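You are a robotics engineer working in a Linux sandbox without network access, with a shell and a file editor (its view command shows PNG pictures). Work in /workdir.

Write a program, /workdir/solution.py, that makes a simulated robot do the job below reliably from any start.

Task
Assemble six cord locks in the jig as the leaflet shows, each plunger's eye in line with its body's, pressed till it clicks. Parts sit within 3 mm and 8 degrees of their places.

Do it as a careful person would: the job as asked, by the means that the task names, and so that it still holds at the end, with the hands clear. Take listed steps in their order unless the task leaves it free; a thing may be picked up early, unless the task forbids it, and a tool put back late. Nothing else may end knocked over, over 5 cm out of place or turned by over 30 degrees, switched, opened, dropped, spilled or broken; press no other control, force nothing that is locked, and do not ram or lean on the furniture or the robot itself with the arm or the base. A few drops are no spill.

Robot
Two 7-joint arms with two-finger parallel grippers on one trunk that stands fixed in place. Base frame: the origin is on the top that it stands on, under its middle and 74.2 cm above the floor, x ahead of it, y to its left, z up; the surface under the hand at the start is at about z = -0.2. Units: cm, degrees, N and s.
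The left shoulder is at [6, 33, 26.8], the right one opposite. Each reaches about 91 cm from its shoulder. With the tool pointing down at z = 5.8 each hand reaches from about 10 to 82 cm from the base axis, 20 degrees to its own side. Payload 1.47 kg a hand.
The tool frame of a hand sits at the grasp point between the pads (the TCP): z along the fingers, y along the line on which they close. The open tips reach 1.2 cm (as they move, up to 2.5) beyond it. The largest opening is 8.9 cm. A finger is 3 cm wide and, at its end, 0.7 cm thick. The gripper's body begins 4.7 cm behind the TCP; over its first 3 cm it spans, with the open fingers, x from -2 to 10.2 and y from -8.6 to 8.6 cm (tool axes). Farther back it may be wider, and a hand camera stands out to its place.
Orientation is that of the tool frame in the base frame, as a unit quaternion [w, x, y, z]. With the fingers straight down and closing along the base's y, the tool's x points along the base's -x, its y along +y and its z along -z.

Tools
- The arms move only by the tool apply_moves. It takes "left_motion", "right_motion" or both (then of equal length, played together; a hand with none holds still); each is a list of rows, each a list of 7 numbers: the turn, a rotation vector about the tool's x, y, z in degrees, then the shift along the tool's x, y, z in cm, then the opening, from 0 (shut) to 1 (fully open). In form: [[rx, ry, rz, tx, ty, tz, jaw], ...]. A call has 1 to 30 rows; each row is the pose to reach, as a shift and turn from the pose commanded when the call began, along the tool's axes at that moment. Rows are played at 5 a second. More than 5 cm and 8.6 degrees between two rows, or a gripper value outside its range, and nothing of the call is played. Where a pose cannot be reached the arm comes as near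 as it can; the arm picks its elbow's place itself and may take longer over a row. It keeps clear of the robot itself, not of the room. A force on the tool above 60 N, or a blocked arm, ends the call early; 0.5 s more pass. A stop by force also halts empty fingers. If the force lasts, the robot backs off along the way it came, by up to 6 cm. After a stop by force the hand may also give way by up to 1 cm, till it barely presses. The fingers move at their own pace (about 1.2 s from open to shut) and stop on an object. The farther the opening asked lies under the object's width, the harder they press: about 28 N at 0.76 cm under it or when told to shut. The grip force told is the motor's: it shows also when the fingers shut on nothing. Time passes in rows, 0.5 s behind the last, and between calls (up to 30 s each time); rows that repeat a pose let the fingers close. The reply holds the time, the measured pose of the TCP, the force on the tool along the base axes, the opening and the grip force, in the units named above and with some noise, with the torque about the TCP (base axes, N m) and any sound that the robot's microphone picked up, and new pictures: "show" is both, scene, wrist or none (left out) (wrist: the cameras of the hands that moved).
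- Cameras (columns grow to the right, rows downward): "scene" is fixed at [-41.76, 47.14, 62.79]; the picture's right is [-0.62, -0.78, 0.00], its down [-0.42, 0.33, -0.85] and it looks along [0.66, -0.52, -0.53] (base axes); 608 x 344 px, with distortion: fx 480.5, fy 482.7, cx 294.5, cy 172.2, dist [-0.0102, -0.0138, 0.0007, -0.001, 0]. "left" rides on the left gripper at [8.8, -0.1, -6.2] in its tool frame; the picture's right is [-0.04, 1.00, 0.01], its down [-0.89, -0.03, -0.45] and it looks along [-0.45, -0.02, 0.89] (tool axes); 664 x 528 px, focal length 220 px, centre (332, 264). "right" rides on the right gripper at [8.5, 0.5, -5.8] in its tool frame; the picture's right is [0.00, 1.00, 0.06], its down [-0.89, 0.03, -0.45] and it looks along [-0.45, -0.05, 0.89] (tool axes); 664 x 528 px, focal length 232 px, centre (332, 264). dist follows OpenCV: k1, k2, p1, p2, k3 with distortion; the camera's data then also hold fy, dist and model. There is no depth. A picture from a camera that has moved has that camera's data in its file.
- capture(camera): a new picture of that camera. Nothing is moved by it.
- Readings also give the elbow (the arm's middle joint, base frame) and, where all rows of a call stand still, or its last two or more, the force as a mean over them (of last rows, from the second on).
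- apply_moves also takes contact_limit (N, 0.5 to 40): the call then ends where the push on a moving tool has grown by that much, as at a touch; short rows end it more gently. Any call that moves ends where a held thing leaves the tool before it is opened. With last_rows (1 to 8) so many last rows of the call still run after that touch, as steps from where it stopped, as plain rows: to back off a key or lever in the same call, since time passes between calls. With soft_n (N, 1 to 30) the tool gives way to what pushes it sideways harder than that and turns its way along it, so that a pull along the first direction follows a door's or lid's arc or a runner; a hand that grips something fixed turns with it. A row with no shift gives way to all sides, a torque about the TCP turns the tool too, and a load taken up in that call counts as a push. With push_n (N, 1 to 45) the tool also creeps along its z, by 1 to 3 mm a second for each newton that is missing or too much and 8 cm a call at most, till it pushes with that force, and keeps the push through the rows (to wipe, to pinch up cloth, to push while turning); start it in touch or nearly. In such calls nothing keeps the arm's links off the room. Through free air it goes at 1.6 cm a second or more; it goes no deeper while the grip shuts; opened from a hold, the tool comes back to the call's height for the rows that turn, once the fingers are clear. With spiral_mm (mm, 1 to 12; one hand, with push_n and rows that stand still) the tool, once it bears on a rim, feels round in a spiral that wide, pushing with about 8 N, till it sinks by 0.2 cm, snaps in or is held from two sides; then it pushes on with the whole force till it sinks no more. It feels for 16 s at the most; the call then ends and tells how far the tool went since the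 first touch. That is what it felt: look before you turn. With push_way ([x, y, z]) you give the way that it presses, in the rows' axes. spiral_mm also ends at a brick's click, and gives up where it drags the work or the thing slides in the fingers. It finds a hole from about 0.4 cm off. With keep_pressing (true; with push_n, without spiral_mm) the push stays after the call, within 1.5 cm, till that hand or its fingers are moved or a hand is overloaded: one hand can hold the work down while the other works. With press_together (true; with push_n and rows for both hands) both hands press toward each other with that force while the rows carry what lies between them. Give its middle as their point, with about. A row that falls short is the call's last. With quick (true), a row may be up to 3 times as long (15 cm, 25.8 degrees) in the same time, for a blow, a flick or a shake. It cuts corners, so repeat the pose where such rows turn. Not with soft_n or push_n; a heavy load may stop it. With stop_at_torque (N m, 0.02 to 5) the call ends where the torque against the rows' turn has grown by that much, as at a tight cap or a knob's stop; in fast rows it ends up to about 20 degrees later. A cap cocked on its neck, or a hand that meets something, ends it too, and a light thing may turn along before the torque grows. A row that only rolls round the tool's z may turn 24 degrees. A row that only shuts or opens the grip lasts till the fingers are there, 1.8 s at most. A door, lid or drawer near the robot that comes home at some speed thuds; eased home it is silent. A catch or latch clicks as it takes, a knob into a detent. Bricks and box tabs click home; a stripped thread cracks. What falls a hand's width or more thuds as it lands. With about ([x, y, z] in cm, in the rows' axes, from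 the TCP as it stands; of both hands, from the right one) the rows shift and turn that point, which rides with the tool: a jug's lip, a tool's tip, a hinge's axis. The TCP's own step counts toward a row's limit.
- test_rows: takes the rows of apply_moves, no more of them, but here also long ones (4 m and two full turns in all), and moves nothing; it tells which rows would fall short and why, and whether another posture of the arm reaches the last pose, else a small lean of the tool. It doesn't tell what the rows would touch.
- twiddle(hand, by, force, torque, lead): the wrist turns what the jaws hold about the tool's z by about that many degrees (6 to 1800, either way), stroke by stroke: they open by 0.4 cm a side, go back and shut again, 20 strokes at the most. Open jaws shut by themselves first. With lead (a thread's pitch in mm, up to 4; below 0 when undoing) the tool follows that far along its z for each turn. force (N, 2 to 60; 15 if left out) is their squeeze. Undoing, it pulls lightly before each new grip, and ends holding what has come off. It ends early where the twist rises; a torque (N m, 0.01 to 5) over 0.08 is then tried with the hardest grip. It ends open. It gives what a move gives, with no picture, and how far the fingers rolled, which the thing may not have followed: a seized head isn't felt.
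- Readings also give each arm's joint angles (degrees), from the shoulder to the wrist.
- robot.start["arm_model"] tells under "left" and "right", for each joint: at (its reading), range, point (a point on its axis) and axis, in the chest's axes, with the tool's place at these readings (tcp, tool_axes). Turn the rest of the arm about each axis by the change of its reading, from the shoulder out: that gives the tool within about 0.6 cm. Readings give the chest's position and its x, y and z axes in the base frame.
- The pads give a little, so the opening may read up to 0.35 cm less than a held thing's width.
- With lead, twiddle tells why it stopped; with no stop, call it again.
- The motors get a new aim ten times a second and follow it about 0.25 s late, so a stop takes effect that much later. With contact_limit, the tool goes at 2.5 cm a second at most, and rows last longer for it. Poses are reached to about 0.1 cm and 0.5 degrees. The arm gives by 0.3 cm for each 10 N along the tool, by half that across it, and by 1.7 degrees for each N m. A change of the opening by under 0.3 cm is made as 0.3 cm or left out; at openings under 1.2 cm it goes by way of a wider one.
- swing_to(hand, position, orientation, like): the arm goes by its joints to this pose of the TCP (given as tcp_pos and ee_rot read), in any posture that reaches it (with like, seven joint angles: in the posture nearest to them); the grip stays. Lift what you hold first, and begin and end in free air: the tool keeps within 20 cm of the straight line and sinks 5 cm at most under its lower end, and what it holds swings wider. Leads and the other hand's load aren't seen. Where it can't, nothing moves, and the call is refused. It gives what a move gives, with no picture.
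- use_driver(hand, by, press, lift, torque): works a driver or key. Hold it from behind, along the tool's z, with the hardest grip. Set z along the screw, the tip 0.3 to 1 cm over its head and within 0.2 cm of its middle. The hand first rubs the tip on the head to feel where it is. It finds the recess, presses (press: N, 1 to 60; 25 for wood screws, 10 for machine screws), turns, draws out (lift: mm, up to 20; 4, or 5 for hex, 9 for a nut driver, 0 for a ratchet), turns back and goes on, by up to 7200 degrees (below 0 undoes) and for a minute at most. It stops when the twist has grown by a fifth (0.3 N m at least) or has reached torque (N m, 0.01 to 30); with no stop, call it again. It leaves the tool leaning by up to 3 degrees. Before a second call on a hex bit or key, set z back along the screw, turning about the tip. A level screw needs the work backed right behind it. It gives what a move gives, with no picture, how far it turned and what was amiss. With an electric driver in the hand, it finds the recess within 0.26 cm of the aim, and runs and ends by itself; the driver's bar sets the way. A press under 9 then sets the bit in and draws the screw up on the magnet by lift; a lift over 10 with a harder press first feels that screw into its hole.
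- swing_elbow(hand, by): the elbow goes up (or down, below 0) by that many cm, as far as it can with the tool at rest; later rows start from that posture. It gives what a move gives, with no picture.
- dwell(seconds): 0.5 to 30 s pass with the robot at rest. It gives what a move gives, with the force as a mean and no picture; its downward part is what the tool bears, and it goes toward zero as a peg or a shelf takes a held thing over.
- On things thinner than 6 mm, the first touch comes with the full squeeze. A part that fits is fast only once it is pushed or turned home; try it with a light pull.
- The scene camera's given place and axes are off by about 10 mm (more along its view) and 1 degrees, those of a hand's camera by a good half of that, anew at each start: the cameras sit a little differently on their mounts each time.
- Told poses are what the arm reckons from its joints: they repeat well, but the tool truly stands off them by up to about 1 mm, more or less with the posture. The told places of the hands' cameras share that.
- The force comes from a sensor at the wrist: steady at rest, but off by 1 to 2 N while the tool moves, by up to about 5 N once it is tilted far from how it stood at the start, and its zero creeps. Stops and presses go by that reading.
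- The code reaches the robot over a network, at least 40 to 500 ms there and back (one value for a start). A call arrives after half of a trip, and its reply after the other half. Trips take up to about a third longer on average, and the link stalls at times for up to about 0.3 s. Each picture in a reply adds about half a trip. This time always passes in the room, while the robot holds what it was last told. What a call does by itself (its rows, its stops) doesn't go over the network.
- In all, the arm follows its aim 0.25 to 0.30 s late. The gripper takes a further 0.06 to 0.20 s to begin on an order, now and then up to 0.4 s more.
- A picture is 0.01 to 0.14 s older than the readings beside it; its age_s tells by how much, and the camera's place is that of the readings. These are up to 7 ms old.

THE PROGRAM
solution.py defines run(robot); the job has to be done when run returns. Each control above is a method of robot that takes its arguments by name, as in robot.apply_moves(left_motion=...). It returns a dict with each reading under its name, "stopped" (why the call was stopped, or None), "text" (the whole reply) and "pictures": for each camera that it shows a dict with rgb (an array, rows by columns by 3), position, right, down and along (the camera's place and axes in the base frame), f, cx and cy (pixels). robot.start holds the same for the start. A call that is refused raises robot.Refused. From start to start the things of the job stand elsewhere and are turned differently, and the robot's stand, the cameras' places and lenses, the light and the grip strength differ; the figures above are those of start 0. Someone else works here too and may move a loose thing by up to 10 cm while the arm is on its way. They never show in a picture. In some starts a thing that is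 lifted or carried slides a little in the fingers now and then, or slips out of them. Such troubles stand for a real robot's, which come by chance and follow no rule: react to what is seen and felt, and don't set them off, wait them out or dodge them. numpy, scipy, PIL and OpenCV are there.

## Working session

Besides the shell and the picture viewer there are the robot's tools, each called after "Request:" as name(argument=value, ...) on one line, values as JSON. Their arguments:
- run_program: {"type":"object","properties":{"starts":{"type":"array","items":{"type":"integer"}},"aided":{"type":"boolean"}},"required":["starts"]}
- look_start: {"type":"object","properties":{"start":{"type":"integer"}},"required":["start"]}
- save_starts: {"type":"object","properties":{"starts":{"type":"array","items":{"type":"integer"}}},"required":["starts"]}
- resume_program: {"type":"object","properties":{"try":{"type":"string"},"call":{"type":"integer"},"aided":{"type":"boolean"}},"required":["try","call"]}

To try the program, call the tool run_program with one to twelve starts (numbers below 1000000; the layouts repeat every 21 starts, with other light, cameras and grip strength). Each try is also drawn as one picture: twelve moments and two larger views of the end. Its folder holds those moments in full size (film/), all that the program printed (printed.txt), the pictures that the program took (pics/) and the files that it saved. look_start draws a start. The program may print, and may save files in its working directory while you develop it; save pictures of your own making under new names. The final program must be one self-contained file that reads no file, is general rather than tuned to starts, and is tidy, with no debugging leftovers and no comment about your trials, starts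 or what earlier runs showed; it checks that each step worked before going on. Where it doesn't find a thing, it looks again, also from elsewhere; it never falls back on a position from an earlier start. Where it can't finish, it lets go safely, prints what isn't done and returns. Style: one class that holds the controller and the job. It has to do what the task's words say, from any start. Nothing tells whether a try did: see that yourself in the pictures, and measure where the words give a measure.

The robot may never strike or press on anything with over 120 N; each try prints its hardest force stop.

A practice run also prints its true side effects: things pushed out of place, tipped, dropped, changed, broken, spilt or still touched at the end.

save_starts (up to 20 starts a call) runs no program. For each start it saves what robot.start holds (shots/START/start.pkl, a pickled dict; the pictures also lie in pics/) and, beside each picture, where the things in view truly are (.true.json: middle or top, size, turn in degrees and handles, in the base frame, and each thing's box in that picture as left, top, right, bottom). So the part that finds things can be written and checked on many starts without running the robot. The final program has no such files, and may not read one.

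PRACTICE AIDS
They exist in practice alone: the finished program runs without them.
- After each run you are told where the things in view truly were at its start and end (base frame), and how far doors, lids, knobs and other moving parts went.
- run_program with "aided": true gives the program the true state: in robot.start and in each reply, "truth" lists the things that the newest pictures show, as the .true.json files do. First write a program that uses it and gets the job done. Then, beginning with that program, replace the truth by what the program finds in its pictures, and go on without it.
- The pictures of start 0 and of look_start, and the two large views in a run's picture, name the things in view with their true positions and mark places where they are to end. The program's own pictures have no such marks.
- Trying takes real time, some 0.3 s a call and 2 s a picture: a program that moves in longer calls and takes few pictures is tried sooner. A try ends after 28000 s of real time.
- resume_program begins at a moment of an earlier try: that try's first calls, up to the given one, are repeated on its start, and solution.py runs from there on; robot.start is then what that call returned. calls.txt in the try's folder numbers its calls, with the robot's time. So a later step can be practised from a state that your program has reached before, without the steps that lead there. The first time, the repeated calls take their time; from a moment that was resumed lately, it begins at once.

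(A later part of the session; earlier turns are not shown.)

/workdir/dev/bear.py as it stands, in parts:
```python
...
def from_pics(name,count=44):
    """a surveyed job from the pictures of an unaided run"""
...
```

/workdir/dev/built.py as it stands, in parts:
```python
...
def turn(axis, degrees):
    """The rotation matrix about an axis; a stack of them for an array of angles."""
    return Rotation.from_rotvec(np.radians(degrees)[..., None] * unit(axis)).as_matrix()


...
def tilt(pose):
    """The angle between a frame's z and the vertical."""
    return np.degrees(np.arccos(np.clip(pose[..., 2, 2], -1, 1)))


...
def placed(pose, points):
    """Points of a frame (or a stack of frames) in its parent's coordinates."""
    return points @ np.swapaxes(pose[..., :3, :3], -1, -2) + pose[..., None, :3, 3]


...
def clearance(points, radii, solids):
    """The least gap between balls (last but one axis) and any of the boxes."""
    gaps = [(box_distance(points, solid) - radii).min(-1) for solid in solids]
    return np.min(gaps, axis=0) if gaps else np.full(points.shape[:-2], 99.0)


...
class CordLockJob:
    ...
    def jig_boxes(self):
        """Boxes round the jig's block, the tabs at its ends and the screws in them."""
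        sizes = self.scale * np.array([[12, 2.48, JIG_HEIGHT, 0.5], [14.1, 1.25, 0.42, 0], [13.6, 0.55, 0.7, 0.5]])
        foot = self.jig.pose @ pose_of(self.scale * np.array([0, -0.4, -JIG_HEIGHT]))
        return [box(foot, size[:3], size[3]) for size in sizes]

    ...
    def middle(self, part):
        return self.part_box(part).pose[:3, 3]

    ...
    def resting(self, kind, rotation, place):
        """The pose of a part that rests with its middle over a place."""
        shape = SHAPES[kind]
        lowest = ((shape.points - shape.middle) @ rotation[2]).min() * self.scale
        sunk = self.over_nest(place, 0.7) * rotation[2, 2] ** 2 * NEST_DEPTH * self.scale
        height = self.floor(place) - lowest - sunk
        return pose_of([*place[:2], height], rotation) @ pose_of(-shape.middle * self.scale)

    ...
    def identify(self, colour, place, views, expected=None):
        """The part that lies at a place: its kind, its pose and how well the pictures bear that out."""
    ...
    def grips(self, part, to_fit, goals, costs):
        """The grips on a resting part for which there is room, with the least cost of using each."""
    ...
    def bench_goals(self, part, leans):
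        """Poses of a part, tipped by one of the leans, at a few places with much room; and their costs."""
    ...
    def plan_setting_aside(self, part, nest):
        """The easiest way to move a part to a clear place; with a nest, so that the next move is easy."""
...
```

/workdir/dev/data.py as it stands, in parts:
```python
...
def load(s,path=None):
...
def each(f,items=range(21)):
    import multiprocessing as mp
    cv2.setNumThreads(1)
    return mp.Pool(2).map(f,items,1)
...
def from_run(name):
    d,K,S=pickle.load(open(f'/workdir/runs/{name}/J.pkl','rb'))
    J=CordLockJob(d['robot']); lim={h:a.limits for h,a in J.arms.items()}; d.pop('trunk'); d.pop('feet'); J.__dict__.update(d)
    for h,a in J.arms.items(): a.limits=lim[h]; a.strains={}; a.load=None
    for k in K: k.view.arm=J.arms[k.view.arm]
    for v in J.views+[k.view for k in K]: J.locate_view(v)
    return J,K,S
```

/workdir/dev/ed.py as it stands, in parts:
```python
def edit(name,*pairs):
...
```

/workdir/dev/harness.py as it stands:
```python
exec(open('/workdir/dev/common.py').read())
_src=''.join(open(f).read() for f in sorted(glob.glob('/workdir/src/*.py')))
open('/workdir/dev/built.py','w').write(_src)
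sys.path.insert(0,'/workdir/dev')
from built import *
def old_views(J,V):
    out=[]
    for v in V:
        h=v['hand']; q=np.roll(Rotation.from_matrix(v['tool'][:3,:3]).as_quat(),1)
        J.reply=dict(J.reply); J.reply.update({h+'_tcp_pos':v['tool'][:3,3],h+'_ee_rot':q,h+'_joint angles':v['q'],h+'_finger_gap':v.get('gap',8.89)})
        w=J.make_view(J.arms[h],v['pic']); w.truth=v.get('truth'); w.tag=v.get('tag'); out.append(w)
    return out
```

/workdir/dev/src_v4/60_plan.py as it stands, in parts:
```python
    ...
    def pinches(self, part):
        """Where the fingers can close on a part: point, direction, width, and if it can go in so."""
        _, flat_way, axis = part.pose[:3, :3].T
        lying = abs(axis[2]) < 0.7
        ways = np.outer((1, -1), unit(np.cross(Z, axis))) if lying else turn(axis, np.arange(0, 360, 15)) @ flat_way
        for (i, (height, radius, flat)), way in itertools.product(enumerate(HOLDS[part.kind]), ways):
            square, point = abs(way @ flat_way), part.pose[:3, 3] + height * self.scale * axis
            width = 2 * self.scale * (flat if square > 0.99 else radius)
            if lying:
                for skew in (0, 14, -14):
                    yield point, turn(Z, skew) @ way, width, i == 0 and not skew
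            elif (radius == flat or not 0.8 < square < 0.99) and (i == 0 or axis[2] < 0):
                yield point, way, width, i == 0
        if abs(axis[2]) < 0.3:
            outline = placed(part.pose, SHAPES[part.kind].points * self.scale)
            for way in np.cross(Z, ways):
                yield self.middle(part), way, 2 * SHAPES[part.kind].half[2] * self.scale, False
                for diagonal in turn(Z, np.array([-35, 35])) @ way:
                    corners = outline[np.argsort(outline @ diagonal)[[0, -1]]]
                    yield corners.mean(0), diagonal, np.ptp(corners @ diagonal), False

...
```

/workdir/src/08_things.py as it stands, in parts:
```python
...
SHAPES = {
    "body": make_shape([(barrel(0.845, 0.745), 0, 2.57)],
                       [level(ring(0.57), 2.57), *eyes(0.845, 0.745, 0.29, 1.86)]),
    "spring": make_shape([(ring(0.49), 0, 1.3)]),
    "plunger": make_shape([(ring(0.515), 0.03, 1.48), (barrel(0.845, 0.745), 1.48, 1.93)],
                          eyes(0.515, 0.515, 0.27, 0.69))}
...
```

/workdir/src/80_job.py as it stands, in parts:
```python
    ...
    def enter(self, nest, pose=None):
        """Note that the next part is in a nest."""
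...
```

```bash
cd /workdir && cat src/56_parts.py; cat dev/data.py; cat dev/dbg.py; cat dev/x4.py
```

```text
    # ------------------------------------------------------- finding the parts

    def part_box(self, part):
        shape = SHAPES[part.kind]
        return box(part.pose @ pose_of(shape.middle * self.scale), shape.half * self.scale,
                   shape.half[1] * self.scale)

    def part_boxes(self, but=None):
        return [self.part_box(part) for part in self.parts if part is not but]

    def middle(self, part):
        return self.part_box(part).pose[:3, 3]

    def floor(self, points):
        """The height of what a part would rest on at these places."""
        heights = np.full(points.shape[:-1], self.table)
        for solid in self.jig_boxes() + self.racks + self.feet:
            under = box_distance(points * [1, 1, 0] + solid.pose[2, 3] * Z, solid) < 0
            heights = np.where(under, np.maximum(heights, solid.pose[2, 3] + solid.half[2]), heights)
        return heights

    def on_furniture(self, points):
        """Which points lie over the jig's block or a rack, where a spring's colour does not stand out."""
        below = points[..., None, :] * [1, 1, 0] + (self.table + 0.5) * Z
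        return clearance(below, 0, self.jig_boxes()[:1] + self.racks) < 0

    def wiriness(self, view, points):
        """How much the picture looks like a coil at these points: fine glints amid fine dark lines."""
        grey, dot = cv2.cvtColor(view.rgb, cv2.COLOR_RGB2GRAY), np.ones((3, 3))
        light, ground = (np.log(image + np.float32(40)) for image in (grey, cv2.medianBlur(grey, 17)))
        glints = np.minimum(cv2.morphologyEx(light, cv2.MORPH_TOPHAT, dot), (light - ground).clip(0))
        lines = cv2.morphologyEx(light, cv2.MORPH_BLACKHAT, dot)
        both = np.minimum(*(cv2.GaussianBlur(image, None, 1.2) for image in (glints, lines)))
        return self.pick_pixels(0.4 * np.tanh(20 * (both - np.median(both))), self.project(view, points))

    def tints(self, view, points):
        """How much more of each colour the picture has at these points than wood or grey have."""
        image = cv2.transform(np.log(view.rgb + np.float32(10)), np.float32(list(TINTS.values())))
        nearest = points.reshape(-1, 3)[np.linalg.norm(points - view.pose[:3, 3], axis=-1).argmin()]
        table = self.grid(pose_of([*nearest[:2], self.table]), (-10, 10), (-10, 10), 0.7)
        wood = self.pick_pixels(image, self.project(view, table))[self.in_sight(view, table, self.screens())]
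        image -= np.maximum(np.median(wood if len(wood) else image[-1], axis=0), [0.15, 0.15, 0.15, -9])
        image[..., 3] *= 1 - cv2.dilate(np.uint8(cv2.blur(image[..., 2], (3, 3)) > 0.35), np.ones((5, 5)))
        return dict(zip(TINTS, cv2.split(self.pick_pixels(image, self.project(view, points)))))

    def find_spots(self, views, centre, half):
        """Places round a centre where the pictures agree on a small patch of one of the colours."""
        if not views:
            return []
        step, screens = 0.15, self.screens() + [self.part_box(part) for part in self.parts if part.nest]
        points = self.grid(pose_of(centre, self.jig.pose[:3, :3]), *np.outer(half, [-1, 1]), step)
        points[..., 2] = self.floor(points) + 0.6
        bare = clearance(points[..., None, :] * [1, 1, 0] + self.table * Z, 0.2, screens) > 0
        maps, wire, seen = dict.fromkeys(TINTS, 0), 0, 0.05
        for view in views:
            weight = np.float32(self.weight(view, points, screens))
            maps = {colour: maps[colour] + weight * tint for colour, tint in self.tints(view, points).items()}
            wire, seen = wire + weight * self.wiriness(view, points), seen + weight
        vivid = np.max([maps[colour] for colour in HUES], axis=0) / seen
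        bare &= cv2.dilate(np.uint8(vivid > 0.5), np.ones((5, 5))) == 0
        wire, spots = cv2.GaussianBlur(wire / (seen + 0.3), None, 2), []
        for colour in TINTS:
            tint, steel = maps[colour] / seen, colour == "steel"
            known = np.float32((seen > 0.3) & (bare | (not steel)))
            hoop = cv2.circle(np.zeros((31, 31), np.float32), (15, 15), 7 if steel else 13, 1, 2)
            around = np.sqrt(cv2.filter2D(known * np.maximum(tint, 0) ** 2, -1, hoop).clip(0)
                             / (cv2.filter2D(known, -1, hoop) + 1))
            score = cv2.GaussianBlur(known * tint, None, 2 if steel else 3) - around * (1.5 if steel else 0.7)
            if steel:
                score = np.where(self.on_furniture(points) & (vivid < 0.5), wire, score * (0.5 + 4 * wire))
            peaks = (score == cv2.dilate(score, np.ones((13, 13)))) & (score > (0.025 if steel else 0.15))
            spots += [Record(colour=colour, place=points[i, j], score=score[i, j], wiry=wire[i, j] > 0.012)
                      for i, j in np.argwhere(peaks & (steel | (tint == vivid)))]
        return sorted(spots, key=lambda spot: -spot.score)

    def over_nest(self, place, within=1.2):
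        """Whether a place lies over a nest, where a part can sink in and rest at any angle."""
        return np.linalg.norm((placed(self.jig.pose, NESTS * self.scale) - place)[:, :2], axis=1).min() < within

    def resting(self, kind, rotation, place):
        """The pose of a part that rests with its middle over a place."""
        shape = SHAPES[kind]
        lowest = ((shape.points - shape.middle) @ rotation[2]).min() * self.scale
        sunk = self.over_nest(place, 0.7) * rotation[2, 2] ** 2 * NEST_DEPTH * self.scale
        height = self.floor(place) - lowest - sunk
        return pose_of([*place[:2], height], rotation) @ pose_of(-shape.middle * self.scale)

    def match_patch(self, colour, kind, poses, views, solids, reach=0.8):
        """Shift the poses over the level to cover a colour: the best score, its pose, the colour's strength."""
        shape, step, half = SHAPES[kind], 0.06 if kind == "spring" else 0.1, 32
        centre, margin = placed(poses[0], shape.middle[None] * self.scale)[0], round(reach / step)
        points = self.grid(pose_of(centre), *[np.array([-half - margin, half + margin + 0.5]) * step] * 2, step)
        weights, tints = [], []
        for view in views:
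            eye = view.pose[:3, 3]
            behind = eye + (points - eye) * (eye[2] - self.table) / (eye[2] - centre[2])
            if colour == "steel" and self.on_furniture(centre):
                weight, tint = self.weight(view, points, solids), self.wiriness(view, points)
            else:
                weight = self.weight(view, behind if colour == "steel" else points, solids)
                tint = self.tints(view, points)[colour].clip(-0.1, 0.6)
            weights.append(np.float32(weight))
            tints.append(weights[-1] * tint)
        best = (0, poses[0], 0)
        for pose in poses:
            covered, size = np.zeros((2, 2 * margin + 1, 2 * margin + 1)) + 1e-3
            for view, weight, tint in zip(views, weights, tints):
                eye, drawn = view.pose[:3, 3], np.zeros((2 * half + 1,) * 2, np.uint8)
                for hull in shape.hulls:
                    rays = placed(pose, hull * self.scale) - eye
                    flat = (eye - centre + rays * (centre[2] - eye[2]) / rays[:, 2:])[:, :2]
                    flat = np.int32((flat / step + half) * 16)
                    if kind == "spring":
                        coils = np.int32(np.linspace(*np.split(flat, 2), 8))
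                        coils = np.int32(coils * 0.9 + coils.mean(1, keepdims=True) * 0.1)
                        cv2.polylines(drawn, coils, True, 255, 1, cv2.LINE_AA, 4)
                    else:
                        cv2.fillConvexPoly(drawn, cv2.convexHull(flat), 255, cv2.LINE_8, 4)
                drawn = cv2.GaussianBlur(drawn / np.float32(255), None, 0.1 / step)
                covered = covered + cv2.matchTemplate(tint, drawn, cv2.TM_CCORR)
                size = size + cv2.matchTemplate(weight, drawn ** 2, cv2.TM_CCORR).clip(0)
            score = cv2.resize(covered / np.sqrt(size), None, fx=5, fy=5, interpolation=cv2.INTER_CUBIC)
            _, top, _, at = cv2.minMaxLoc(score)
            if top > best[0]:
                shift = ((np.array(at) - 2) / 5 - margin) * step
                best = top, pose_of([*shift, 0]) @ pose, top / np.sqrt(size[at[1] // 5, at[0] // 5] + 1)
        return best

    def face_the_marks(self, part, views):
        """Turn a part about its axis, and a body end over end, to where the pictures show its holes."""
        middle, (holes, facings, steps) = SHAPES[part.kind].middle, MARKS[part.kind].transpose(1, 0, 2)
        poses = spun(part.pose, np.arange(-90, 90, 3.0))
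        if part.kind == "body":
            poses = np.r_[poses, poses @ pose_of(2 * middle * self.scale, turn(X, 180))]
        score = 0
        for view in views:
            places = [placed(poses, (holes + side * steps) * self.scale) for side in (0, 1, -1)]
            hole, *walls = (np.log(self.pick_pixels(view.rgb, self.project(view, place)) + 15.0) for place in places)
            darker, paler = (np.min([(wall - hole) @ mix for wall in walls], axis=0).clip(0)
                             for mix in ((0.5, 0.5, 0.5), TINTS[part.colour]))
            contrast = paler + darker * (np.sum(holes * facings, 1) > 0)
            square = np.sum(unit(view.pose[:3, 3] - places[0]) * (facings @ poses[:, :3, :3].transpose(0, 2, 1)), 2)
            score = score + np.sum(contrast * np.clip(square - 0.3, 0, 0.25)
                                   * self.weight(view, places[0], self.screens()), axis=1)
        part.pose = poses[np.argmax(score)]

    def settle(self, part):
        """Let a part come to rest; one that lies nearly on its flat is taken to lie on it."""
        roll = wrap(angle_about(part.pose[:3, 2], part.pose[:3, 1], Z), 180)
        pose = spun(part.pose, roll * (abs(roll) < 25 and 45 < tilt(part.pose) < 135))
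        poses = np.array([self.resting(part.kind, rotation, self.middle(part)) for rotation in
                          turn(np.cross(Z, pose[:3, 2]), np.arange(-18, 18.1, 0.5)) @ pose[:3, :3]])
        part.pose = poses[placed(poses, SHAPES[part.kind].middle[None] * self.scale)[:, 0, 2].argmin()]

    def refit(self, part, views):
        """Correct the pose of a resting part by the pictures; tell how well it then fits."""
        solids = self.screens() + self.part_boxes(but=part)
        if part.kind == "spring":
            poses = [self.resting("spring", turn(Z, yaw) @ part.pose[:3, :3], self.middle(part))
                     for yaw in (range(-12, 13, 2) if tilt(part.pose) > 45 else [0])]
            _, part.pose, strength = self.match_patch("steel", "spring", poses, views[:8], solids)
            return min(1, 3 * strength)
        shape, (axis, foot) = SHAPES[part.kind], part.pose[:3, 2:].T
        if self.over_nest(self.middle(part)):
            part.pose = self.fit(shape, part.pose, self.scale, views[:8], (0.4, 0.4, 0.4, 12, 12, 12, 0),
                                 (6, 4, 3, 2, 2), solids)[0]
        end_on = [view for view in views[:4] if unit(view.pose[:3, 3] - foot) @ axis > 0.95 and axis[2] > 0.9]
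        part.pose = self.fit(shape, part.pose, self.scale, end_on, (0.3, 0.3, 0, 0, 0, 8, 0.02),
                             (3, 2, 2, 2), solids)[0]
        part.pose, _, quality = self.fit(shape, part.pose, self.scale, views[:8],
                                         (0.3, 0.3, 0, 0, 0, 0 if end_on else 8, 0), (3, 2, 2), solids)
        return quality

    def identify(self, colour, place, views, expected=None):
        """The part that lies at a place: its kind, its pose and how well the pictures bear that out."""
        views = self.nearest_views(place + 0.5 * Z, 16, views)
        steel, guesses = colour == "steel", []
        solids = self.screens() + self.part_boxes()
        for kind in ("spring",) if steel else ("body", "plunger"):
            for lean in TILTS[kind] + (COCKED[kind] if self.over_nest(place) else ()):
                yaws = [0] if lean % 180 == 0 else range(0, 180 if lean == 90 else 360, 10)
                poses = [self.resting(kind, turn(Z, yaw) @ turn(X, lean), place) for yaw in yaws]
                cover, pose, _ = self.match_patch(colour, kind, poses, views[:8], solids)
                guesses.append((cover, Record(kind=kind, colour=colour, pose=pose, nest=None)))
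        most = max(cover for cover, _ in guesses)
        guesses = [(cover / max(most, 1e-6), part) for cover, part in guesses if cover >= 0.8 * most]
        if expected and not steel:
            guesses.append((0.95, expected))
        for _, part in guesses:
            for _ in range(2):
                if not steel:
                    self.face_the_marks(part, views)
                    if not self.over_nest(self.middle(part)):
                        self.settle(part)
                part.quality = self.refit(part, views)
        return max(guesses, key=lambda guess: guess[0] + (0 if steel else guess[1].quality))[1]

    def tries_at(self, place):
        return sum(np.linalg.norm((place - tried)[:2]) < 1 for tried in self.tried)

    def lacking(self, kind, colour):
        """How many more parts of this sort the job needs than are known."""
        return (sum(colour in (nest.colour, "steel") for nest in self.nests)
                - sum((part.kind, part.colour) == (kind, colour) for part in self.parts))

    def forget(self, part):
        self.parts = [known for known in self.parts if known is not part]

    def all_known(self):
        return len(self.parts) >= len(KINDS) * len(self.nests)

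    def take_stock(self, views, area):
        """Note anew which loose parts lie in an area, up to as many as the job needs."""
        self.parts = [part for part in self.parts if part.nest or box_distance(self.middle(part), area) > 0]
        known, found = list(self.parts), []
        for spot in self.find_spots(views, area.pose[:3, 3], area.half[:2] + 3):
            bench = self.bench(widest=3) if spot.colour == "steel" else self.bench()
            if (spot.score > 0.04 and box_distance(spot.place, area) < 0.5 and box_distance(spot.place, bench) < 0
                    and clearance(spot.place[None], 0.2, self.part_boxes()) > 0):
                part = self.identify(spot.colour, spot.place, views)
                if part.quality > 0.32:
                    self.parts.append(part)
                    found.append((spot.score * part.quality ** 2 * 0.5 ** self.tries_at(spot.place), part))
        self.parts = known
        for _, part in sorted(found, key=lambda find: -find[0]):
            if self.lacking(part.kind, part.colour) > 0:
                self.parts.append(part)
        self.fence_in()

    def fence_in(self):
        """Count the bench beyond where the job's own things have lain as taken by other people's."""
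        marks = [self.middle(part) for part in self.parts] + [0 * X, self.leaflet.pose[:3, 3]]
        marks, ways = placed(np.linalg.inv(self.jig.pose), np.array(marks)), np.array([X, -X, Y])
        self.extent = np.maximum(self.extent, (marks @ ways.T).max(0))
        self.fences = [box(self.jig.pose @ pose_of(way * (extent + gap + 50) - JIG_HEIGHT * Z),
                           np.abs(way) * -100 + [150, 150, height])
                       for way, extent in zip(ways, self.extent) for gap, height in ((2.7, 2.8), (8, 13))]
        for arm in self.arms.values():
            arm.strains.clear()

    def views_of(self, part):
        """Close pictures of a part: from above, and aslant from both sides of its eye."""
        side = angle_about(Z, X, part.pose[:3, 0]) + 90 * (part.kind != "spring")
        views = [self.look_at(self.middle(part) + 0.3 * Z, 12, bearing=bearing)
                 for bearing in (side - 35, side + 35, None)]
        return [view for view in views if view]

    def search_near(self, place):
        """Look over the bench round a place, and note anew what lies there."""
        place = np.r_[place[:2], self.table + 2]
        around = place + 9 * turn(Z, np.arange(0, 360, 90) + 35 * len(self.tried)) @ X
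        views = [self.look_at(spot, 20) for spot in [place, *around]]
        self.take_stock([view for view in views if view], box(pose_of(place, self.jig.pose[:3, :3]), (14, 14, 99)))

    def search_bench(self):
        """Look over the whole bench, each time from other places, and note anew what lies on it."""
        spots = self.bench_spots() + 4 * turn(Z, 110 * (len(self.tried) + self.vain_searches)) @ X
        views = [self.look_at(spot, 21) for spot in spots]
        self.take_stock([view for view in views if view], self.bench())
        self.vain_searches += not self.all_known()
exec(open('/workdir/dev/meas.py').read())
def load(s,path=None):
    path=path or sorted(glob.glob(f'/workdir/runs/02[012]_start{s}/J.pkl'))[-1]
    d,L,log=pickle.load(open(path,'rb'))
    J=CordLockJob(d['robot']); d.pop('trunk'); J.__dict__.update(d)
    for v in J.views: J.locate_view(v)
    J.leaflet.width=90; J.leaflet.height=30
    T={}
    for v in J.views:
        for t in getattr(v,'truth',None) or []:
            T[(t['name'],tuple(np.round(t['centre'],0)))]=t
    for t in J.robot.start.get('truth',[]): T.setdefault((t['name'],tuple(np.round(t['centre'],0))),t)
    out=[]
    for t in T.values():
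        if not any(u['name']==t['name'] and np.linalg.norm(np.subtract(u['centre'],t['centre']))<0.4 for u in out): out.append(t)
    J.truth=out
    return J,L
def ready(s):
    J,L=load(s); f=f'/workdir/dev/cache/r{s}.pkl'
    if not os.path.exists(f):
        J.order=J.read_leaflet(); J.find_racks(); pickle.dump((J.order,J.leaflet,J.racks),open(f,'wb'))
    J.order,J.leaflet,J.racks=pickle.load(open(f,'rb'))
    return J
def each(f,items=range(21)):
    import multiprocessing as mp
    cv2.setNumThreads(1)
    return mp.Pool(2).map(f,items,1)
KINDS={'cord lock body':'body','small spring':'spring','loose plunger':'plunger'}
def crop(J,v,p,r=1.9,n=130,txt=''):
    c=J.project(v,p); half=r*v.f/((p-v.pose[:3,3])@v.pose[:3,2])
    x,y=np.meshgrid(*[np.linspace(-half,half,n)]*2)
    im=(255*np.clip(cv2.remap(v.rgb,np.float32(x+c[0]),np.float32(y+c[1]),cv2.INTER_CUBIC)/240,0,1)**.8).astype('u1')
    cv2.putText(im,f'{txt} {np.linalg.norm(p-v.pose[:3,3]):.0f}',(2,10),0,.35,(0,255,0)); return im
def stocked(s):
    J=ready(s); f=f'/workdir/dev/cache/stock{s}.pkl'
    for a in J.arms.values(): a.strains={}; a.gap=2.6
    for a in J.arms.values(): a.limits[5,0]=2
    J.nests=[Record(number=i+1,colour=c,seat=pose_of((NESTS[i]-NEST_DEPTH*Z)*J.scale),parts=[]) for i,c in enumerate(J.order)]
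    if not os.path.exists(f):
        J.take_stock(J.views,J.bench()); pickle.dump(J.parts,open(f,'wb'))
    J.parts=pickle.load(open(f,'rb')); J.fence_in()
    return J
def from_run(name):
    d,K,S=pickle.load(open(f'/workdir/runs/{name}/J.pkl','rb'))
    J=CordLockJob(d['robot']); lim={h:a.limits for h,a in J.arms.items()}; d.pop('trunk'); d.pop('feet'); J.__dict__.update(d)
    for h,a in J.arms.items(): a.limits=lim[h]; a.strains={}; a.load=None
    for k in K: k.view.arm=J.arms[k.view.arm]
    for v in J.views+[k.view for k in K]: J.locate_view(v)
    return J,K,S


import pickle, traceback, time
np.set_printoptions(precision=2, suppress=True, linewidth=200, legacy='1.25')
NAMES = {'body': 'cord lock body', 'spring': 'small spring', 'plunger': 'loose plunger'}
class Dbg(CordLockJob):
    kept = []
    def look(s, a):
        v = super().look(a); v.truth = s.reply.get('truth'); v.true_tool = s.tool_pose(a); return v
    def arrived(s, a, way):
        ok = super().arrived(a, way); goal = way[-1]
        if not ok and not s.reply['stopped']:
            off = np.linalg.inv(goal) @ s.told_pose(a)
            print(f'#{s.calls[0]} short', a.hand, goal[:3, 3].round(), off[:3, 3].round(1), turn_vector(off[:3, :3]).round(), s.joints(a).round(), 'gaps', np.ravel(s.gaps(a, s.joints(a)[None])).round(1))
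        return ok
    def note(s, tag, part, views=None, **k):
        if tag == 'mishap':
            print(f'#{s.calls[0]} at', '>'.join(f.name for f in traceback.extract_tb(part.__traceback__)[1:]))
            return
        views = [] if views is None else views if isinstance(views, list) else [views]
        txt = ''; u = None
        if 'plan' in k:
            p = k.pop('plan'); g = p.grip
            txt = f"{p.arm.hand} cost {p.cost:.1f} lean {180 - tilt(g.pose):.0f}/{180 - tilt(p.pose):.0f} camz {g.pose[2,0]:.1f} open {g.opening - g.width:.1f} load {np.linalg.inv(g.hold)[:3,3]} goal {p.goal[:3,3]}"
        if views and views[-1].truth:
            T = [t for t in views[-1].truth if t['name'] == NAMES[part.kind]]
            if T:
                u = min(T, key=lambda t: np.linalg.norm(t['centre'] - s.middle(part)))
                tl = tilt(part.pose)
                yaw = angle_about(Z, X, part.pose[:3, 0]) if tl < 45 else angle_about(Z, -Y, part.pose[:3, 2])
                txt += f"err {s.middle(part) - u['centre']} tilt {tl:.0f}/{u['tilt']} dyaw {wrap(yaw - u['yaw'], 180):.1f} jigyaw {wrap(u['yaw'] - angle_about(Z, X, s.jig.pose[:3, 0]), 180):.1f}"
        print(f"#{s.calls[0]} {s.reply['time_s']:.0f}s {tag} {part.colour} {part.kind} {np.round(s.middle(part), 1)} {txt}", ' '.join(f'{a}={np.round(np.float64(b), 2) if not isinstance(b, (str, bool, type(None))) else b}' for a, b in k.items()))
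        for v in views:
            w = Record(**v.__dict__); w.free = None; w.arm = v.arm.hand
            s.kept.append(Record(tag=tag, call=s.calls[0], view=w, kind=part.kind, colour=part.colour, pose=part.pose.copy(), truth=u, info=k,
                                 parts=[Record(kind=p.kind, colour=p.colour, pose=p.pose.copy(), nest=None) for p in s.parts if p is not part]))
def run(robot):
    import builtins
    calls, swings, out = [0], [], open('log.txt', 'w')
    globals()['print'] = lambda *a: builtins.print(*a, file=out, flush=True)
    for name in ('apply_moves', 'swing_to'):
        def wrapped(f=getattr(robot, name), name=name, **k):
            if name == 'swing_to':
                a = J.arms[k['hand']]; swings.append(Record(call=calls[0], hand=k['hand'], start=J.joints(a), other=J.joints(J.other(a)), k=k, gap=a.gap, why=None, end=None))
            try: r = f(**k)
            except robot.Refused as e:
                if name == 'swing_to': swings[-1].why = str(e)
                raise
            calls[0] += 1
            if name == 'swing_to': swings[-1].end = r[k['hand'] + '_joint angles']
            if (r.get('stopped') and 'contact_limit' not in k) or (r.get('heard') and 'push_n' not in k): print(f'#{calls[0]} !! {name}', r.get('stopped'), r.get('heard'))
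            return r
        setattr(robot, name, wrapped)
    J = Dbg(robot); J.calls = calls; t0 = time.process_time()
    try: J.assemble()
    except Exception: print(traceback.format_exc()); builtins.print(traceback.format_exc()[-600:])
    finally:
        builtins.print('cpu', round(time.process_time() - t0), 'clicked', sum(n.clicked for n in J.nests), 'refused', sum(bool(s.why) for s in swings), '/', len(swings), 'mishaps', open('log.txt').read().count('Mishap'))
        for v in J.views: v.free = v.looks = None
        J.robot = Record(start=robot.start); pickle.dump((J.__dict__, J.kept, swings), open('J.pkl', 'wb'))

_insert = Dbg.insert
def insert(J, part, plan, nest):
    if not hasattr(J, 'drops'):
        J.rng = np.random.default_rng(int(J.scale * 1e3))
        J.drops = {(k, int(J.rng.integers(1, 7))) for k in ('body', 'spring', 'spring', 'plunger')}
    if (part.kind, nest.number) in J.drops:
        J.drops.remove((part.kind, nest.number)); arm = plan.arm
        off = J.rng.uniform(.8, 2.6) * turn(Z, J.rng.uniform(0, 360)) @ X
        J.hover(arm, pose_of(off) @ plan.goal @ np.linalg.inv(arm.load.pose))
        w, g, arm.load, J.last_seen = arm.load.width, arm.gap, None, arm.aim[:3, 3]
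        J.set_gap(arm, w + .6); J.set_gap(arm, g)
        raise RuntimeError('INJECTED drop of ' + part.kind)
    return _insert(J, part, plan, nest)
Dbg.insert = insert
```

```bash
cd /workdir && grep -n "def jig_boxes" -A32 src/*.py | cut -c1-150; grep -ln "plan_setting_aside" dev/t*.py; nproc; cat dev/ed.py
```

```text
src/50_survey.py:4:    def jig_boxes(self):
src/50_survey.py-5-        """Boxes round the jig's block, the tabs at its ends and the screws in them."""
src/50_survey.py-6-        sizes = self.scale * np.array([[12, 2.48, JIG_HEIGHT, 0.5], [14.1, 1.25, 0.42, 0], [13.6, 0.55, 0.7, 0.5]])
src/50_survey.py-7-        foot = self.jig.pose @ pose_of(self.scale * np.array([0, -0.4, -JIG_HEIGHT]))
src/50_survey.py-8-        return [box(foot, size[:3], size[3]) for size in sizes]
src/50_survey.py-9-
src/50_survey.py-10-    def furniture(self):
src/50_survey.py-11-        """Boxes round everything that the robot has to keep clear of, except the parts."""
src/50_survey.py-12-        solids = [box(pose_of([0, 0, self.table - 50]), [300, 300, 50])]
src/50_survey.py-13-        if self.jig:
src/50_survey.py-14-            solids += self.jig_boxes()
src/50_survey.py-15-        if self.leaflet:
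src/50_survey.py-16-            sheet = self.leaflet
src/50_survey.py-17-            wall = sheet.pose @ pose_of(rotation=turn(X, -60)) @ pose_of(28 * Y)
src/50_survey.py-18-            solids += [box(sheet.pose @ pose_of(-10 * Z), [sheet.width / 2, sheet.height, 10]),
src/50_survey.py-19-                       box(wall, [100, 10, 150])]
src/50_survey.py-20-        return solids + self.racks
src/50_survey.py-21-
src/50_survey.py-22-    def screens(self):
src/50_survey.py-23-        """Boxes round the larger things that may stand in the line of sight."""
src/50_survey.py-24-        return self.furniture()[1:] + self.trunk + self.feet
src/50_survey.py-25-
src/50_survey.py-26-    def vantages(self, point, height, arms=None, lean=0, facing=None, bearing=None):
src/50_survey.py-27-        """Ways to look at a point, from above or aslant along a bearing, with the cost of each."""
src/50_survey.py-28-        screens = self.screens()
src/50_survey.py-29-        solids = self.furniture()[:1] + screens + self.fences + self.part_boxes()
src/50_survey.py-30-        yaws = np.arange(0, 360, 30)
src/50_survey.py-31-        rotations = turn(Z, yaws) @ turn(Y, lean) @ POINTING_DOWN
src/50_survey.py-32-        stands = [(0, 0), *itertools.product((0.4, 0.9), range(0, 360, 45))]
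src/50_survey.py-33-        options = []
src/50_survey.py-34-        for arm, rise, (share, way) in itertools.product(arms or self.arms.values(), (1, 1.2, 1.5), stands):
src/50_survey.py-35-            eye = point + rise * height * (Z + share * turn(Z, way + (bearing or 0)) @ X)
src/50_survey.py-36-            if self.screened(Record(pose=pose_of(eye)), point, screens):
dev/t28.py
dev/t36.py
dev/t66.py
dev/t67.py
2
def edit(name,*pairs):
    p=name if name.startswith('/') else '/workdir/src/'+name; s=open(p).read()
    for a,b in pairs:
        if isinstance(a,tuple):
            i=s.index(a[0]); j=s.index(a[1],i+1) if a[1] else len(s); s=s[:i]+b+s[j:]
        else:
            assert a in s,(name,a)
            s=s.replace(a,b)
    open(p,'w').write(s)
```

```bash
cd /workdir && cat dev/t66.py; echo ------; cat dev/t67.py; echo -----; cat dev/meas.py; cat > dev/t80.py <<'E'
exec(open('/workdir/dev/bear.py').read())
J,get=from_pics('058_start91567')
for a in J.arms.values(): a.gap=2.6
V=get(640,642,644,654,656)
for n in J.nests:
    for k in range(3 if n.number!=4 else 2): J.enter(n)
p=J.identify('yellow',np.array([28.7,6.1,0.]),V); J.parts.append(p)
print(J.scale,J.table,p.kind,p.quality,J.middle(p),tilt(p.pose)); print(np.linalg.inv(J.jig.pose)@p.pose)
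print([ (np.linalg.inv(J.jig.pose)@r.pose)[:3,3] for r in J.racks], [r.half for r in J.racks])
print('gap', clearance(placed(p.pose,SHAPES['plunger'].points*J.scale),0,J.jig_boxes()))
g,c=J.bench_goals(p,[0]); print(len(J.grips(p,False,g,c)))
pickle.dump(p,open('/tmp/p91567.pkl','wb'))
E
time python3 dev/t80.py
```

```text
exec(open('/workdir/dev/data.py').read())
import json,time
J,K,S=from_run('050_start48944')
for a in J.arms.values(): a.errors[6:]=0
def view(n):
    p=glob.glob(f'/workdir/runs/049_start48944/pics/{n}_*.png')[0]; j=json.load(open(p[:-4]+'.json'))
    v=Record(arm=J.arms[p[:-4].split('_')[-1]],rgb=np.ascontiguousarray(cv2.imread(p)[...,::-1]),f=j['f'],centre=np.array([j['cx'],j['cy']])-.5,told=J.told_camera(j),joints=np.zeros(7),gap=2.3)
    J.locate_view(v); return v
nest=J.nests[2]; c=J.nest_pose(nest)[:3,3]; rows=[]
for g in ([201,204,206],[211,217,219,228,230],[234,237,239,243,245],[327,331,333,337,339],[418,420,422,424],[447,449,451],[459,461,463,465],[469,471,473]):
    V=[view(n) for n in g]; J.parts=[n.parts[0] for n in J.nests[:2]]
    sp=[s for s in J.find_spots(V,c,(5,5)) if s.colour=='yellow']
    t=time.time(); p=J.identify('yellow',sp[0].place,V)
    print(g,'spot',(sp[0].place-c).round(2),round(sp[0].score,2),p.kind,'q',round(p.quality,2),'tilt',round(tilt(p.pose)),'mid',(J.middle(p)-c).round(2),'axis',p.pose[:3,2].round(2),round(time.time()-t,1),'s')
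    J.parts.append(p); pl=J.plan_setting_aside(p,None)
    print('    plan',pl and (pl.arm.hand,round(pl.cost,1),'lean',round(180-tilt(pl.grip.pose)),'way',pl.grip.pose[:3,1].round(2),'w',round(pl.grip.width,2),'tip',(pl.grip.hold@[0,0,2.5,1])[:3].round(2),'goal tilt',round(tilt(pl.goal))))
    rows.append(np.hstack([overlay(J,v,SHAPES[p.kind],p.pose,J.scale,half=36,zoom=3,gain=1) for v in V[:3]]))
cv2.imwrite('/workdir/pics/t66.png',np.vstack([np.hstack(rows[i:i+2]) for i in range(0,8,2)])[...,::-1])
------
exec(open('/workdir/dev/data.py').read())
import time
rows=[]
for d in sorted(glob.glob('/workdir/runs/0[345]*/J.pkl')):
    name=d.split('/')[-2]
    if name<'036': continue
    if int(name.split('start')[1])%21!=12: continue
    J,K,S=from_run(name)
    G={}
    for k in K:
        if k.tag=='inspect' and k.kind!='spring' and J.off_nests(J.middle(k))<2: G.setdefault(k.call,[]).append(k)
    for call,g in list(G.items())[:2]:
      for V in (J.views,[k.view for k in g]):
        k=g[0]; J.parts=k.parts
        sp=[s for s in J.find_spots(V,J.middle(k),(4,4)) if s.colour==k.colour]
        t=time.time(); p=J.identify(k.colour,sp[0].place,V); t=time.time()-t
        J.parts=k.parts+[p]; pl=J.plan_setting_aside(p,None)
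        print(name,call,len(V),p.kind,'q',round(p.quality,2),'was',round(k.info['quality'],2),'tilt',round(tilt(p.pose)),'was',round(tilt(k.pose)),'true',k.truth and k.truth['tilt'],'mid',J.middle(p).round(2),'was',J.middle(k).round(2),k.truth and k.truth['centre'],round(t,1),'s')
        print('    plan',pl and (pl.arm.hand,round(pl.cost,1),'lean',round(180-tilt(pl.grip.pose)),'way',pl.grip.pose[:3,1].round(2),'w',round(pl.grip.width,2),'tip',(pl.grip.hold@[0,0,2.5,1])[:3].round(2),'goal tilt',round(tilt(pl.goal))))
      rows.append(np.hstack([overlay(J,v,SHAPES[p.kind],p.pose,J.scale,half=36,zoom=3,gain=1) for v in V[:3]]))
cv2.imwrite('/workdir/pics/t67.png',np.vstack(rows)[...,::-1])
-----
exec(open('/workdir/dev/harness.py').read())
def overlay(J,v,shape,pose,scale,half=30,zoom=6,gain=1.3,edges=False):
    c=J.project(v,placed(pose,shape.points*scale).mean(0))
    x,y=np.meshgrid(*[np.arange(-half,half,1/zoom)]*2)
    im=np.clip(cv2.remap(v.rgb,np.float32(x+c[0]),np.float32(y+c[1]),cv2.INTER_CUBIC)*gain,0,255).astype('u1')
    p,_=visible_edges(shape,(v.pose[:3,3]-pose[:3,3])@pose[:3,:3]/scale)
    for q in (J.project(v,placed(pose,p*scale))-c+half)*zoom: cv2.circle(im,tuple(np.int32(np.round(np.clip(q,-1e4,1e4)))),1,(0,255,0),-1)
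    return im
def free_fit(J,maker,params,poses,viewsets,scale=1.,iters=(3,2,2,1.5,1.5),spread=(1,1,0,0,0,10,0),name=''):
    """alternate pose fits and shape-parameter fits"""
    params=np.array(params,float)
    for reach in iters:
        sh=maker(*params)
        poses=[J.fit(sh,p,scale,vs,spread,(reach,))[0] for p,vs in zip(poses,viewsets)]
        A=[];b=[];w=[]
        shs=[maker(*(params+d)) for d in 1e-3*np.eye(len(params))]
        for p,vs in zip(poses,viewsets):
            for v in vs:
                e=J.find_edges(v,sh,p,scale,reach)
                if not len(e.points): continue
                eye=(v.pose[:3,3]-p[:3,3])@p[:3,:3]/scale
                f=lambda P: np.sum((J.project(v,placed(p,P*scale))-e.pixels)*e.normals,1)
                m=f(e.points); cols=[]
                for s2 in shs:
                    P2,_=visible_edges(s2,eye); d=np.linalg.norm(e.points[:,None]-P2,axis=2); k=d.argmin(1)
                    cols.append(np.where(d.min(1)<0.01,(f(P2[k])-m)*1e3,0))
                A.append(np.transpose(cols)); b.append(m); w.append(e.contrast)
        A=np.concatenate(A);b=np.concatenate(b);w=np.concatenate(w)
        for _ in range(4):
            ww=np.sqrt(w/(0.25+b**2)); st=np.linalg.lstsq(np.r_[A*ww[:,None],np.eye(len(params))*5],np.r_[b*ww,0*params],rcond=None)[0]; params-=st; b=b-A@st
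    print(name,params,'med',np.median(np.abs(b)))
    return params,poses
0.953845015822392 -0.6110148693004138 plunger 0.5958775787293445 [28.651  6.081  0.016] 81.0
[[-0.301  0.149 -0.942 -5.32 ]
 [-0.953 -0.047  0.298  2.485]
 [ 0.     0.988  0.156 -0.95 ]
 [ 0.     0.     0.     1.   ]]
[array([-8.041,  9.632, -0.749]), array([17.052,  9.603, -0.749])] [array([9.872, 2.098, 0.682]), array([9.872, 2.098, 0.682])]
gap 0.04368235038252971
0
real	0m31.366s
user	0m35.235s
sys	0m1.503s
```

```bash
cd /workdir && cat dev/harness.py; ls shots | wc -l; ls shots | tr '\n' ' '; ls shots/3/pics; python3 -c "
import json
for c in ('scene','left','right'):
    T=json.load(open(f'shots/3/pics/000_{c}.true.json'))
    T=T if isinstance(T,list) else T.get('things',T)
    print(c,len(T),sorted(set(t['name'] for t in T)))
print(T[0]); print([t for t in T if 'rack' in t['name'] or 'jig' in t['name']])
"; cat dev/layouts.py
```

```text
exec(open('/workdir/dev/common.py').read())
_src=''.join(open(f).read() for f in sorted(glob.glob('/workdir/src/*.py')))
open('/workdir/dev/built.py','w').write(_src)
sys.path.insert(0,'/workdir/dev')
from built import *
def old_views(J,V):
    out=[]
    for v in V:
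        h=v['hand']; q=np.roll(Rotation.from_matrix(v['tool'][:3,:3]).as_quat(),1)
        J.reply=dict(J.reply); J.reply.update({h+'_tcp_pos':v['tool'][:3,3],h+'_ee_rot':q,h+'_joint angles':v['q'],h+'_finger_gap':v.get('gap',8.89)})
        w=J.make_view(J.arms[h],v['pic']); w.truth=v.get('truth'); w.tag=v.get('tag'); out.append(w)
    return out
23
0 1 10 11 12 13 14 15 16 17 18 19 2 20 21 22 3 4 5 6 7 8 9 000_left.json
000_left.png
000_left.true.json
000_right.json
000_right.png
000_right.true.json
000_scene.json
000_scene.png
000_scene.true.json
scene 16 ['cord lock body', 'loose plunger', 'small spring']
left 16 ['cord lock body', 'loose plunger', 'small spring']
right 16 ['cord lock body', 'loose plunger', 'small spring']
{'name': 'cord lock body', 'centre': [30.6, -16.2, 0.8], 'size': [1.7, 1.5, 2.5], 'yaw': 165.0, 'tilt': 0, 'foot_top_z': [-0.5, 2.1], 'box': [399, 46, 418, 68]}
[]
import json,glob,pickle
import numpy as np
for s in range(21):
    things={}
    for f in glob.glob(f'shots/{s}/pics/*.true.json'):
        for t in json.load(open(f))['things']:
            things[(t['name'],tuple(t['centre']))]=t
    if not things: continue
    st=pickle.load(open(f'shots/{s}/start.pkl','rb'))
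    print('start',s,len(things), 'scene',st['pictures']['scene']['position'],st['pictures']['scene']['f'],st['pictures']['scene']['rgb'].shape,'f',st['pictures']['left']['f'],st['pictures']['right']['f'],st['pictures']['left']['rgb'].shape, [k for k in st['pictures']['left']])
    for n in sorted(set(k[0] for k in things)):
        ts=[t for k,t in things.items() if k[0]==n]
        print('  ',n,len(ts),ts[0]['size'],ts[0]['foot_top_z'],' '.join(f"({t['centre'][0]},{t['centre'][1]},{t['centre'][2]} y{t['yaw']:.0f} t{t['tilt']})" for t in ts))
```

```bash
cd /workdir && cat > dev/t81.py <<'E'
exec(open('/workdir/dev/bear.py').read())
import time
J,get=from_pics('058_start91567'); J.views=[]
for a in J.arms.values(): a.gap=2.6
def case(c):
    kind,side,gap,x,yaw=c
    J.parts=[]
    for n in J.nests:
        n.parts=[]
        for k in range({'body':1,'spring':1,'plunger':3}[kind]): J.enter(n)
    R=J.jig.pose[:3,:3]@turn(Z,yaw+90)@turn(X,81 if kind=='plunger' else 90)
    y=side*6.
    for _ in range(4):
        p=Record(kind=kind,colour='red',nest=None,pose=J.resting(kind,R,placed(J.jig.pose,np.array([[x,y,0]]))[0]))
        y-=side*(clearance(placed(p.pose,SHAPES[kind].points*J.scale),0,J.jig_boxes())-gap)
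    J.parts.append(p); t=time.time()
    pl=J.plan_setting_aside(p,None)
    return (pl.cost if pl else np.inf, time.time()-t)
yaws=range(0,180,6)
for kind in ('body','spring','plunger'):
    for side,gap,x in ((1,.04,-5.5),(1,.04,0),(1,.4,1),(-1,.04,-5.5)):
        r=np.array(each(case,[(kind,side,gap,x,y) for y in yaws]))
        print(f'{kind:8}',f'{side:2} {gap:4} {x:4}',' '.join(' -' if not np.isfinite(c) else f'{c:2.0f}' for c in r[:,0]),f'{r[:,1].mean():.1f}s',flush=True)
E
time python3 dev/t81.py
```

```text
body      1 0.04 -5.5  2  2  3  4  5  3  2  2  1  1  1  1  1  1  1  1  1  1  1  1  1  1  1  2  2  3  5  4  3  2 2.4s
body      1 0.04    0  2  2  3  4  5  4  3  2  2  2  1  1  1  1  1  1  1  1  1  1  1  1  1  2  2  3  5  4  3  3 2.7s
body      1  0.4    1  2  2  2  2  3  2  2  1  1  1  1  1  1  1  1  1  1  1  1  1  1  1  1  1  2  2  3  2  2  2 2.6s
body     -1 0.04 -5.5  2  2  3  4  5  3  2  2  1  1  1  1  1  1  1  1  1  1  1  1  1  1  1  2  2  3  5  4  3  2 2.1s
spring    1 0.04 -5.5  4  5  6  -  8  6  6  6  5  4  4  3  3  4  4  3  4  3  3  3  4  4  5  6  6  6  8  -  6  5 2.3s
spring    1 0.04    0  4  5  6  -  8  7  7  7  5  5  5  4  4  4  4  4  4  4  4  4  4  4  5  6  7  7  8  -  7  6 2.2s
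spring    1  0.4    1  5  5  5  5  6  6  5  5  4  4  4  4  4  4  4  4  4  4  4  4  4  4  4  4  5  6  5  5  5  5 2.1s
spring   -1 0.04 -5.5  4  5  6  -  8  7  7  7  8  6  5  4  4  4  4  4  4  4  4  4  5  6  8  7  7  7  8  -  6  5 1.9s
plunger   1 0.04 -5.5  2  3  5  -  9  7  6  3  2  2  1  1  1  1  1  1  1  1  1  1  1  2  2  3  6  7  9  -  5  3 3.9s
plunger   1 0.04    0  2  3  5  -  9  7  6  4  3  2  2  2  2  1  1  1  1  1  1  1  1  2  2  3  6  7  9  -  6  4 4.0s
plunger   1  0.4    1  3  3  3  4  5  5  3  2  2  2  2  1  1  1  1  1  1  1  1  1  1  1  2  2  3  5  5  4  3  3 4.5s
plunger  -1 0.04 -5.5  2  2  3  4  5  5  4  3  3  2  2  2  2  2  2  2  2  2  2  2  2  3  3  3  4  5  5  4  3  2 4.2s
real	8m52.110s
user	16m51.863s
sys	0m17.316s
```

```bash
cd /workdir && cp -r src dev/src_v6 && python3 - <<'E'
exec(open('dev/ed.py').read())
edit('60_plan.py',("np.array([-35, 35])","np.array([-35, -18, 18, 35])"))
E
cat > dev/t82.py <<'E'
exec(open('/workdir/dev/bear.py').read())
out=[]; seen=set()
for d in sorted(glob.glob('/workdir/runs/0[2345]*/J.pkl'))[::-1]:
    name=d.split('/')[-2]; s=int(name.split('start')[1])
    if name<'025' or s in seen: continue
    try:
        J,K,S=from_run(name)
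        k=[k for k in K if k.tag=='inspect'][0]
    except Exception as e:
        print(name,type(e)); continue
    seen.add(s)
    parts=[Record(kind=p.kind,colour=p.colour,pose=p.pose,nest=None) for p in k.parts+[k]]
    out.append(dict(name=name,jig=J.jig,scale=J.scale,table=J.table,leaflet=J.leaflet,racks=J.racks,parts=parts,nests=[n.colour for n in J.nests]))
pickle.dump(out,open('/workdir/dev/cache/benches.pkl','wb')); print(len(out))
im=np.full((700,1000,3),255,'u1')
def px(p): return np.int32(np.c_[500+p[:,0]*9,400-p[:,1]*9])
for b in out:
    I=np.linalg.inv(b['jig'].pose)
    for r in b['racks']: cv2.polylines(im,[px(placed(I@r.pose,r.half*np.array([[1,1,0],[1,-1,0],[-1,-1,0],[-1,1,0]])))],True,(180,180,180) if r.half[2]<1 else (0,140,255))
for b in out:
    I=np.linalg.inv(b['jig'].pose)
    for p in b['parts']: cv2.circle(im,tuple(px((I@p.pose)[None,:3,3])[0]),2,{'body':(255,0,0),'spring':(0,150,0),'plunger':(0,0,255)}[p.kind],-1)
cv2.polylines(im,[px(np.array([[12,2],[12,-2.9],[-12,-2.9],[-12,2]]))],True,(0,0,0))
cv2.imwrite('/tmp/benches.png',im)
E
time python3 dev/t82.py
```

```text
055_start69315 <class 'EOFError'>
055_start66160 <class 'EOFError'>
055_start30030 <class 'EOFError'>
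053_start55667 <class 'IndexError'>
040_start30 <class 'IndexError'>
038_start23 <class 'IndexError'>
037_start23 <class 'IndexError'>
036_start23 <class 'IndexError'>
035_start23 <class 'IndexError'>
033_start16 <class 'IndexError'>
43
real	0m20.846s
user	0m11.232s
sys	0m6.503s
```

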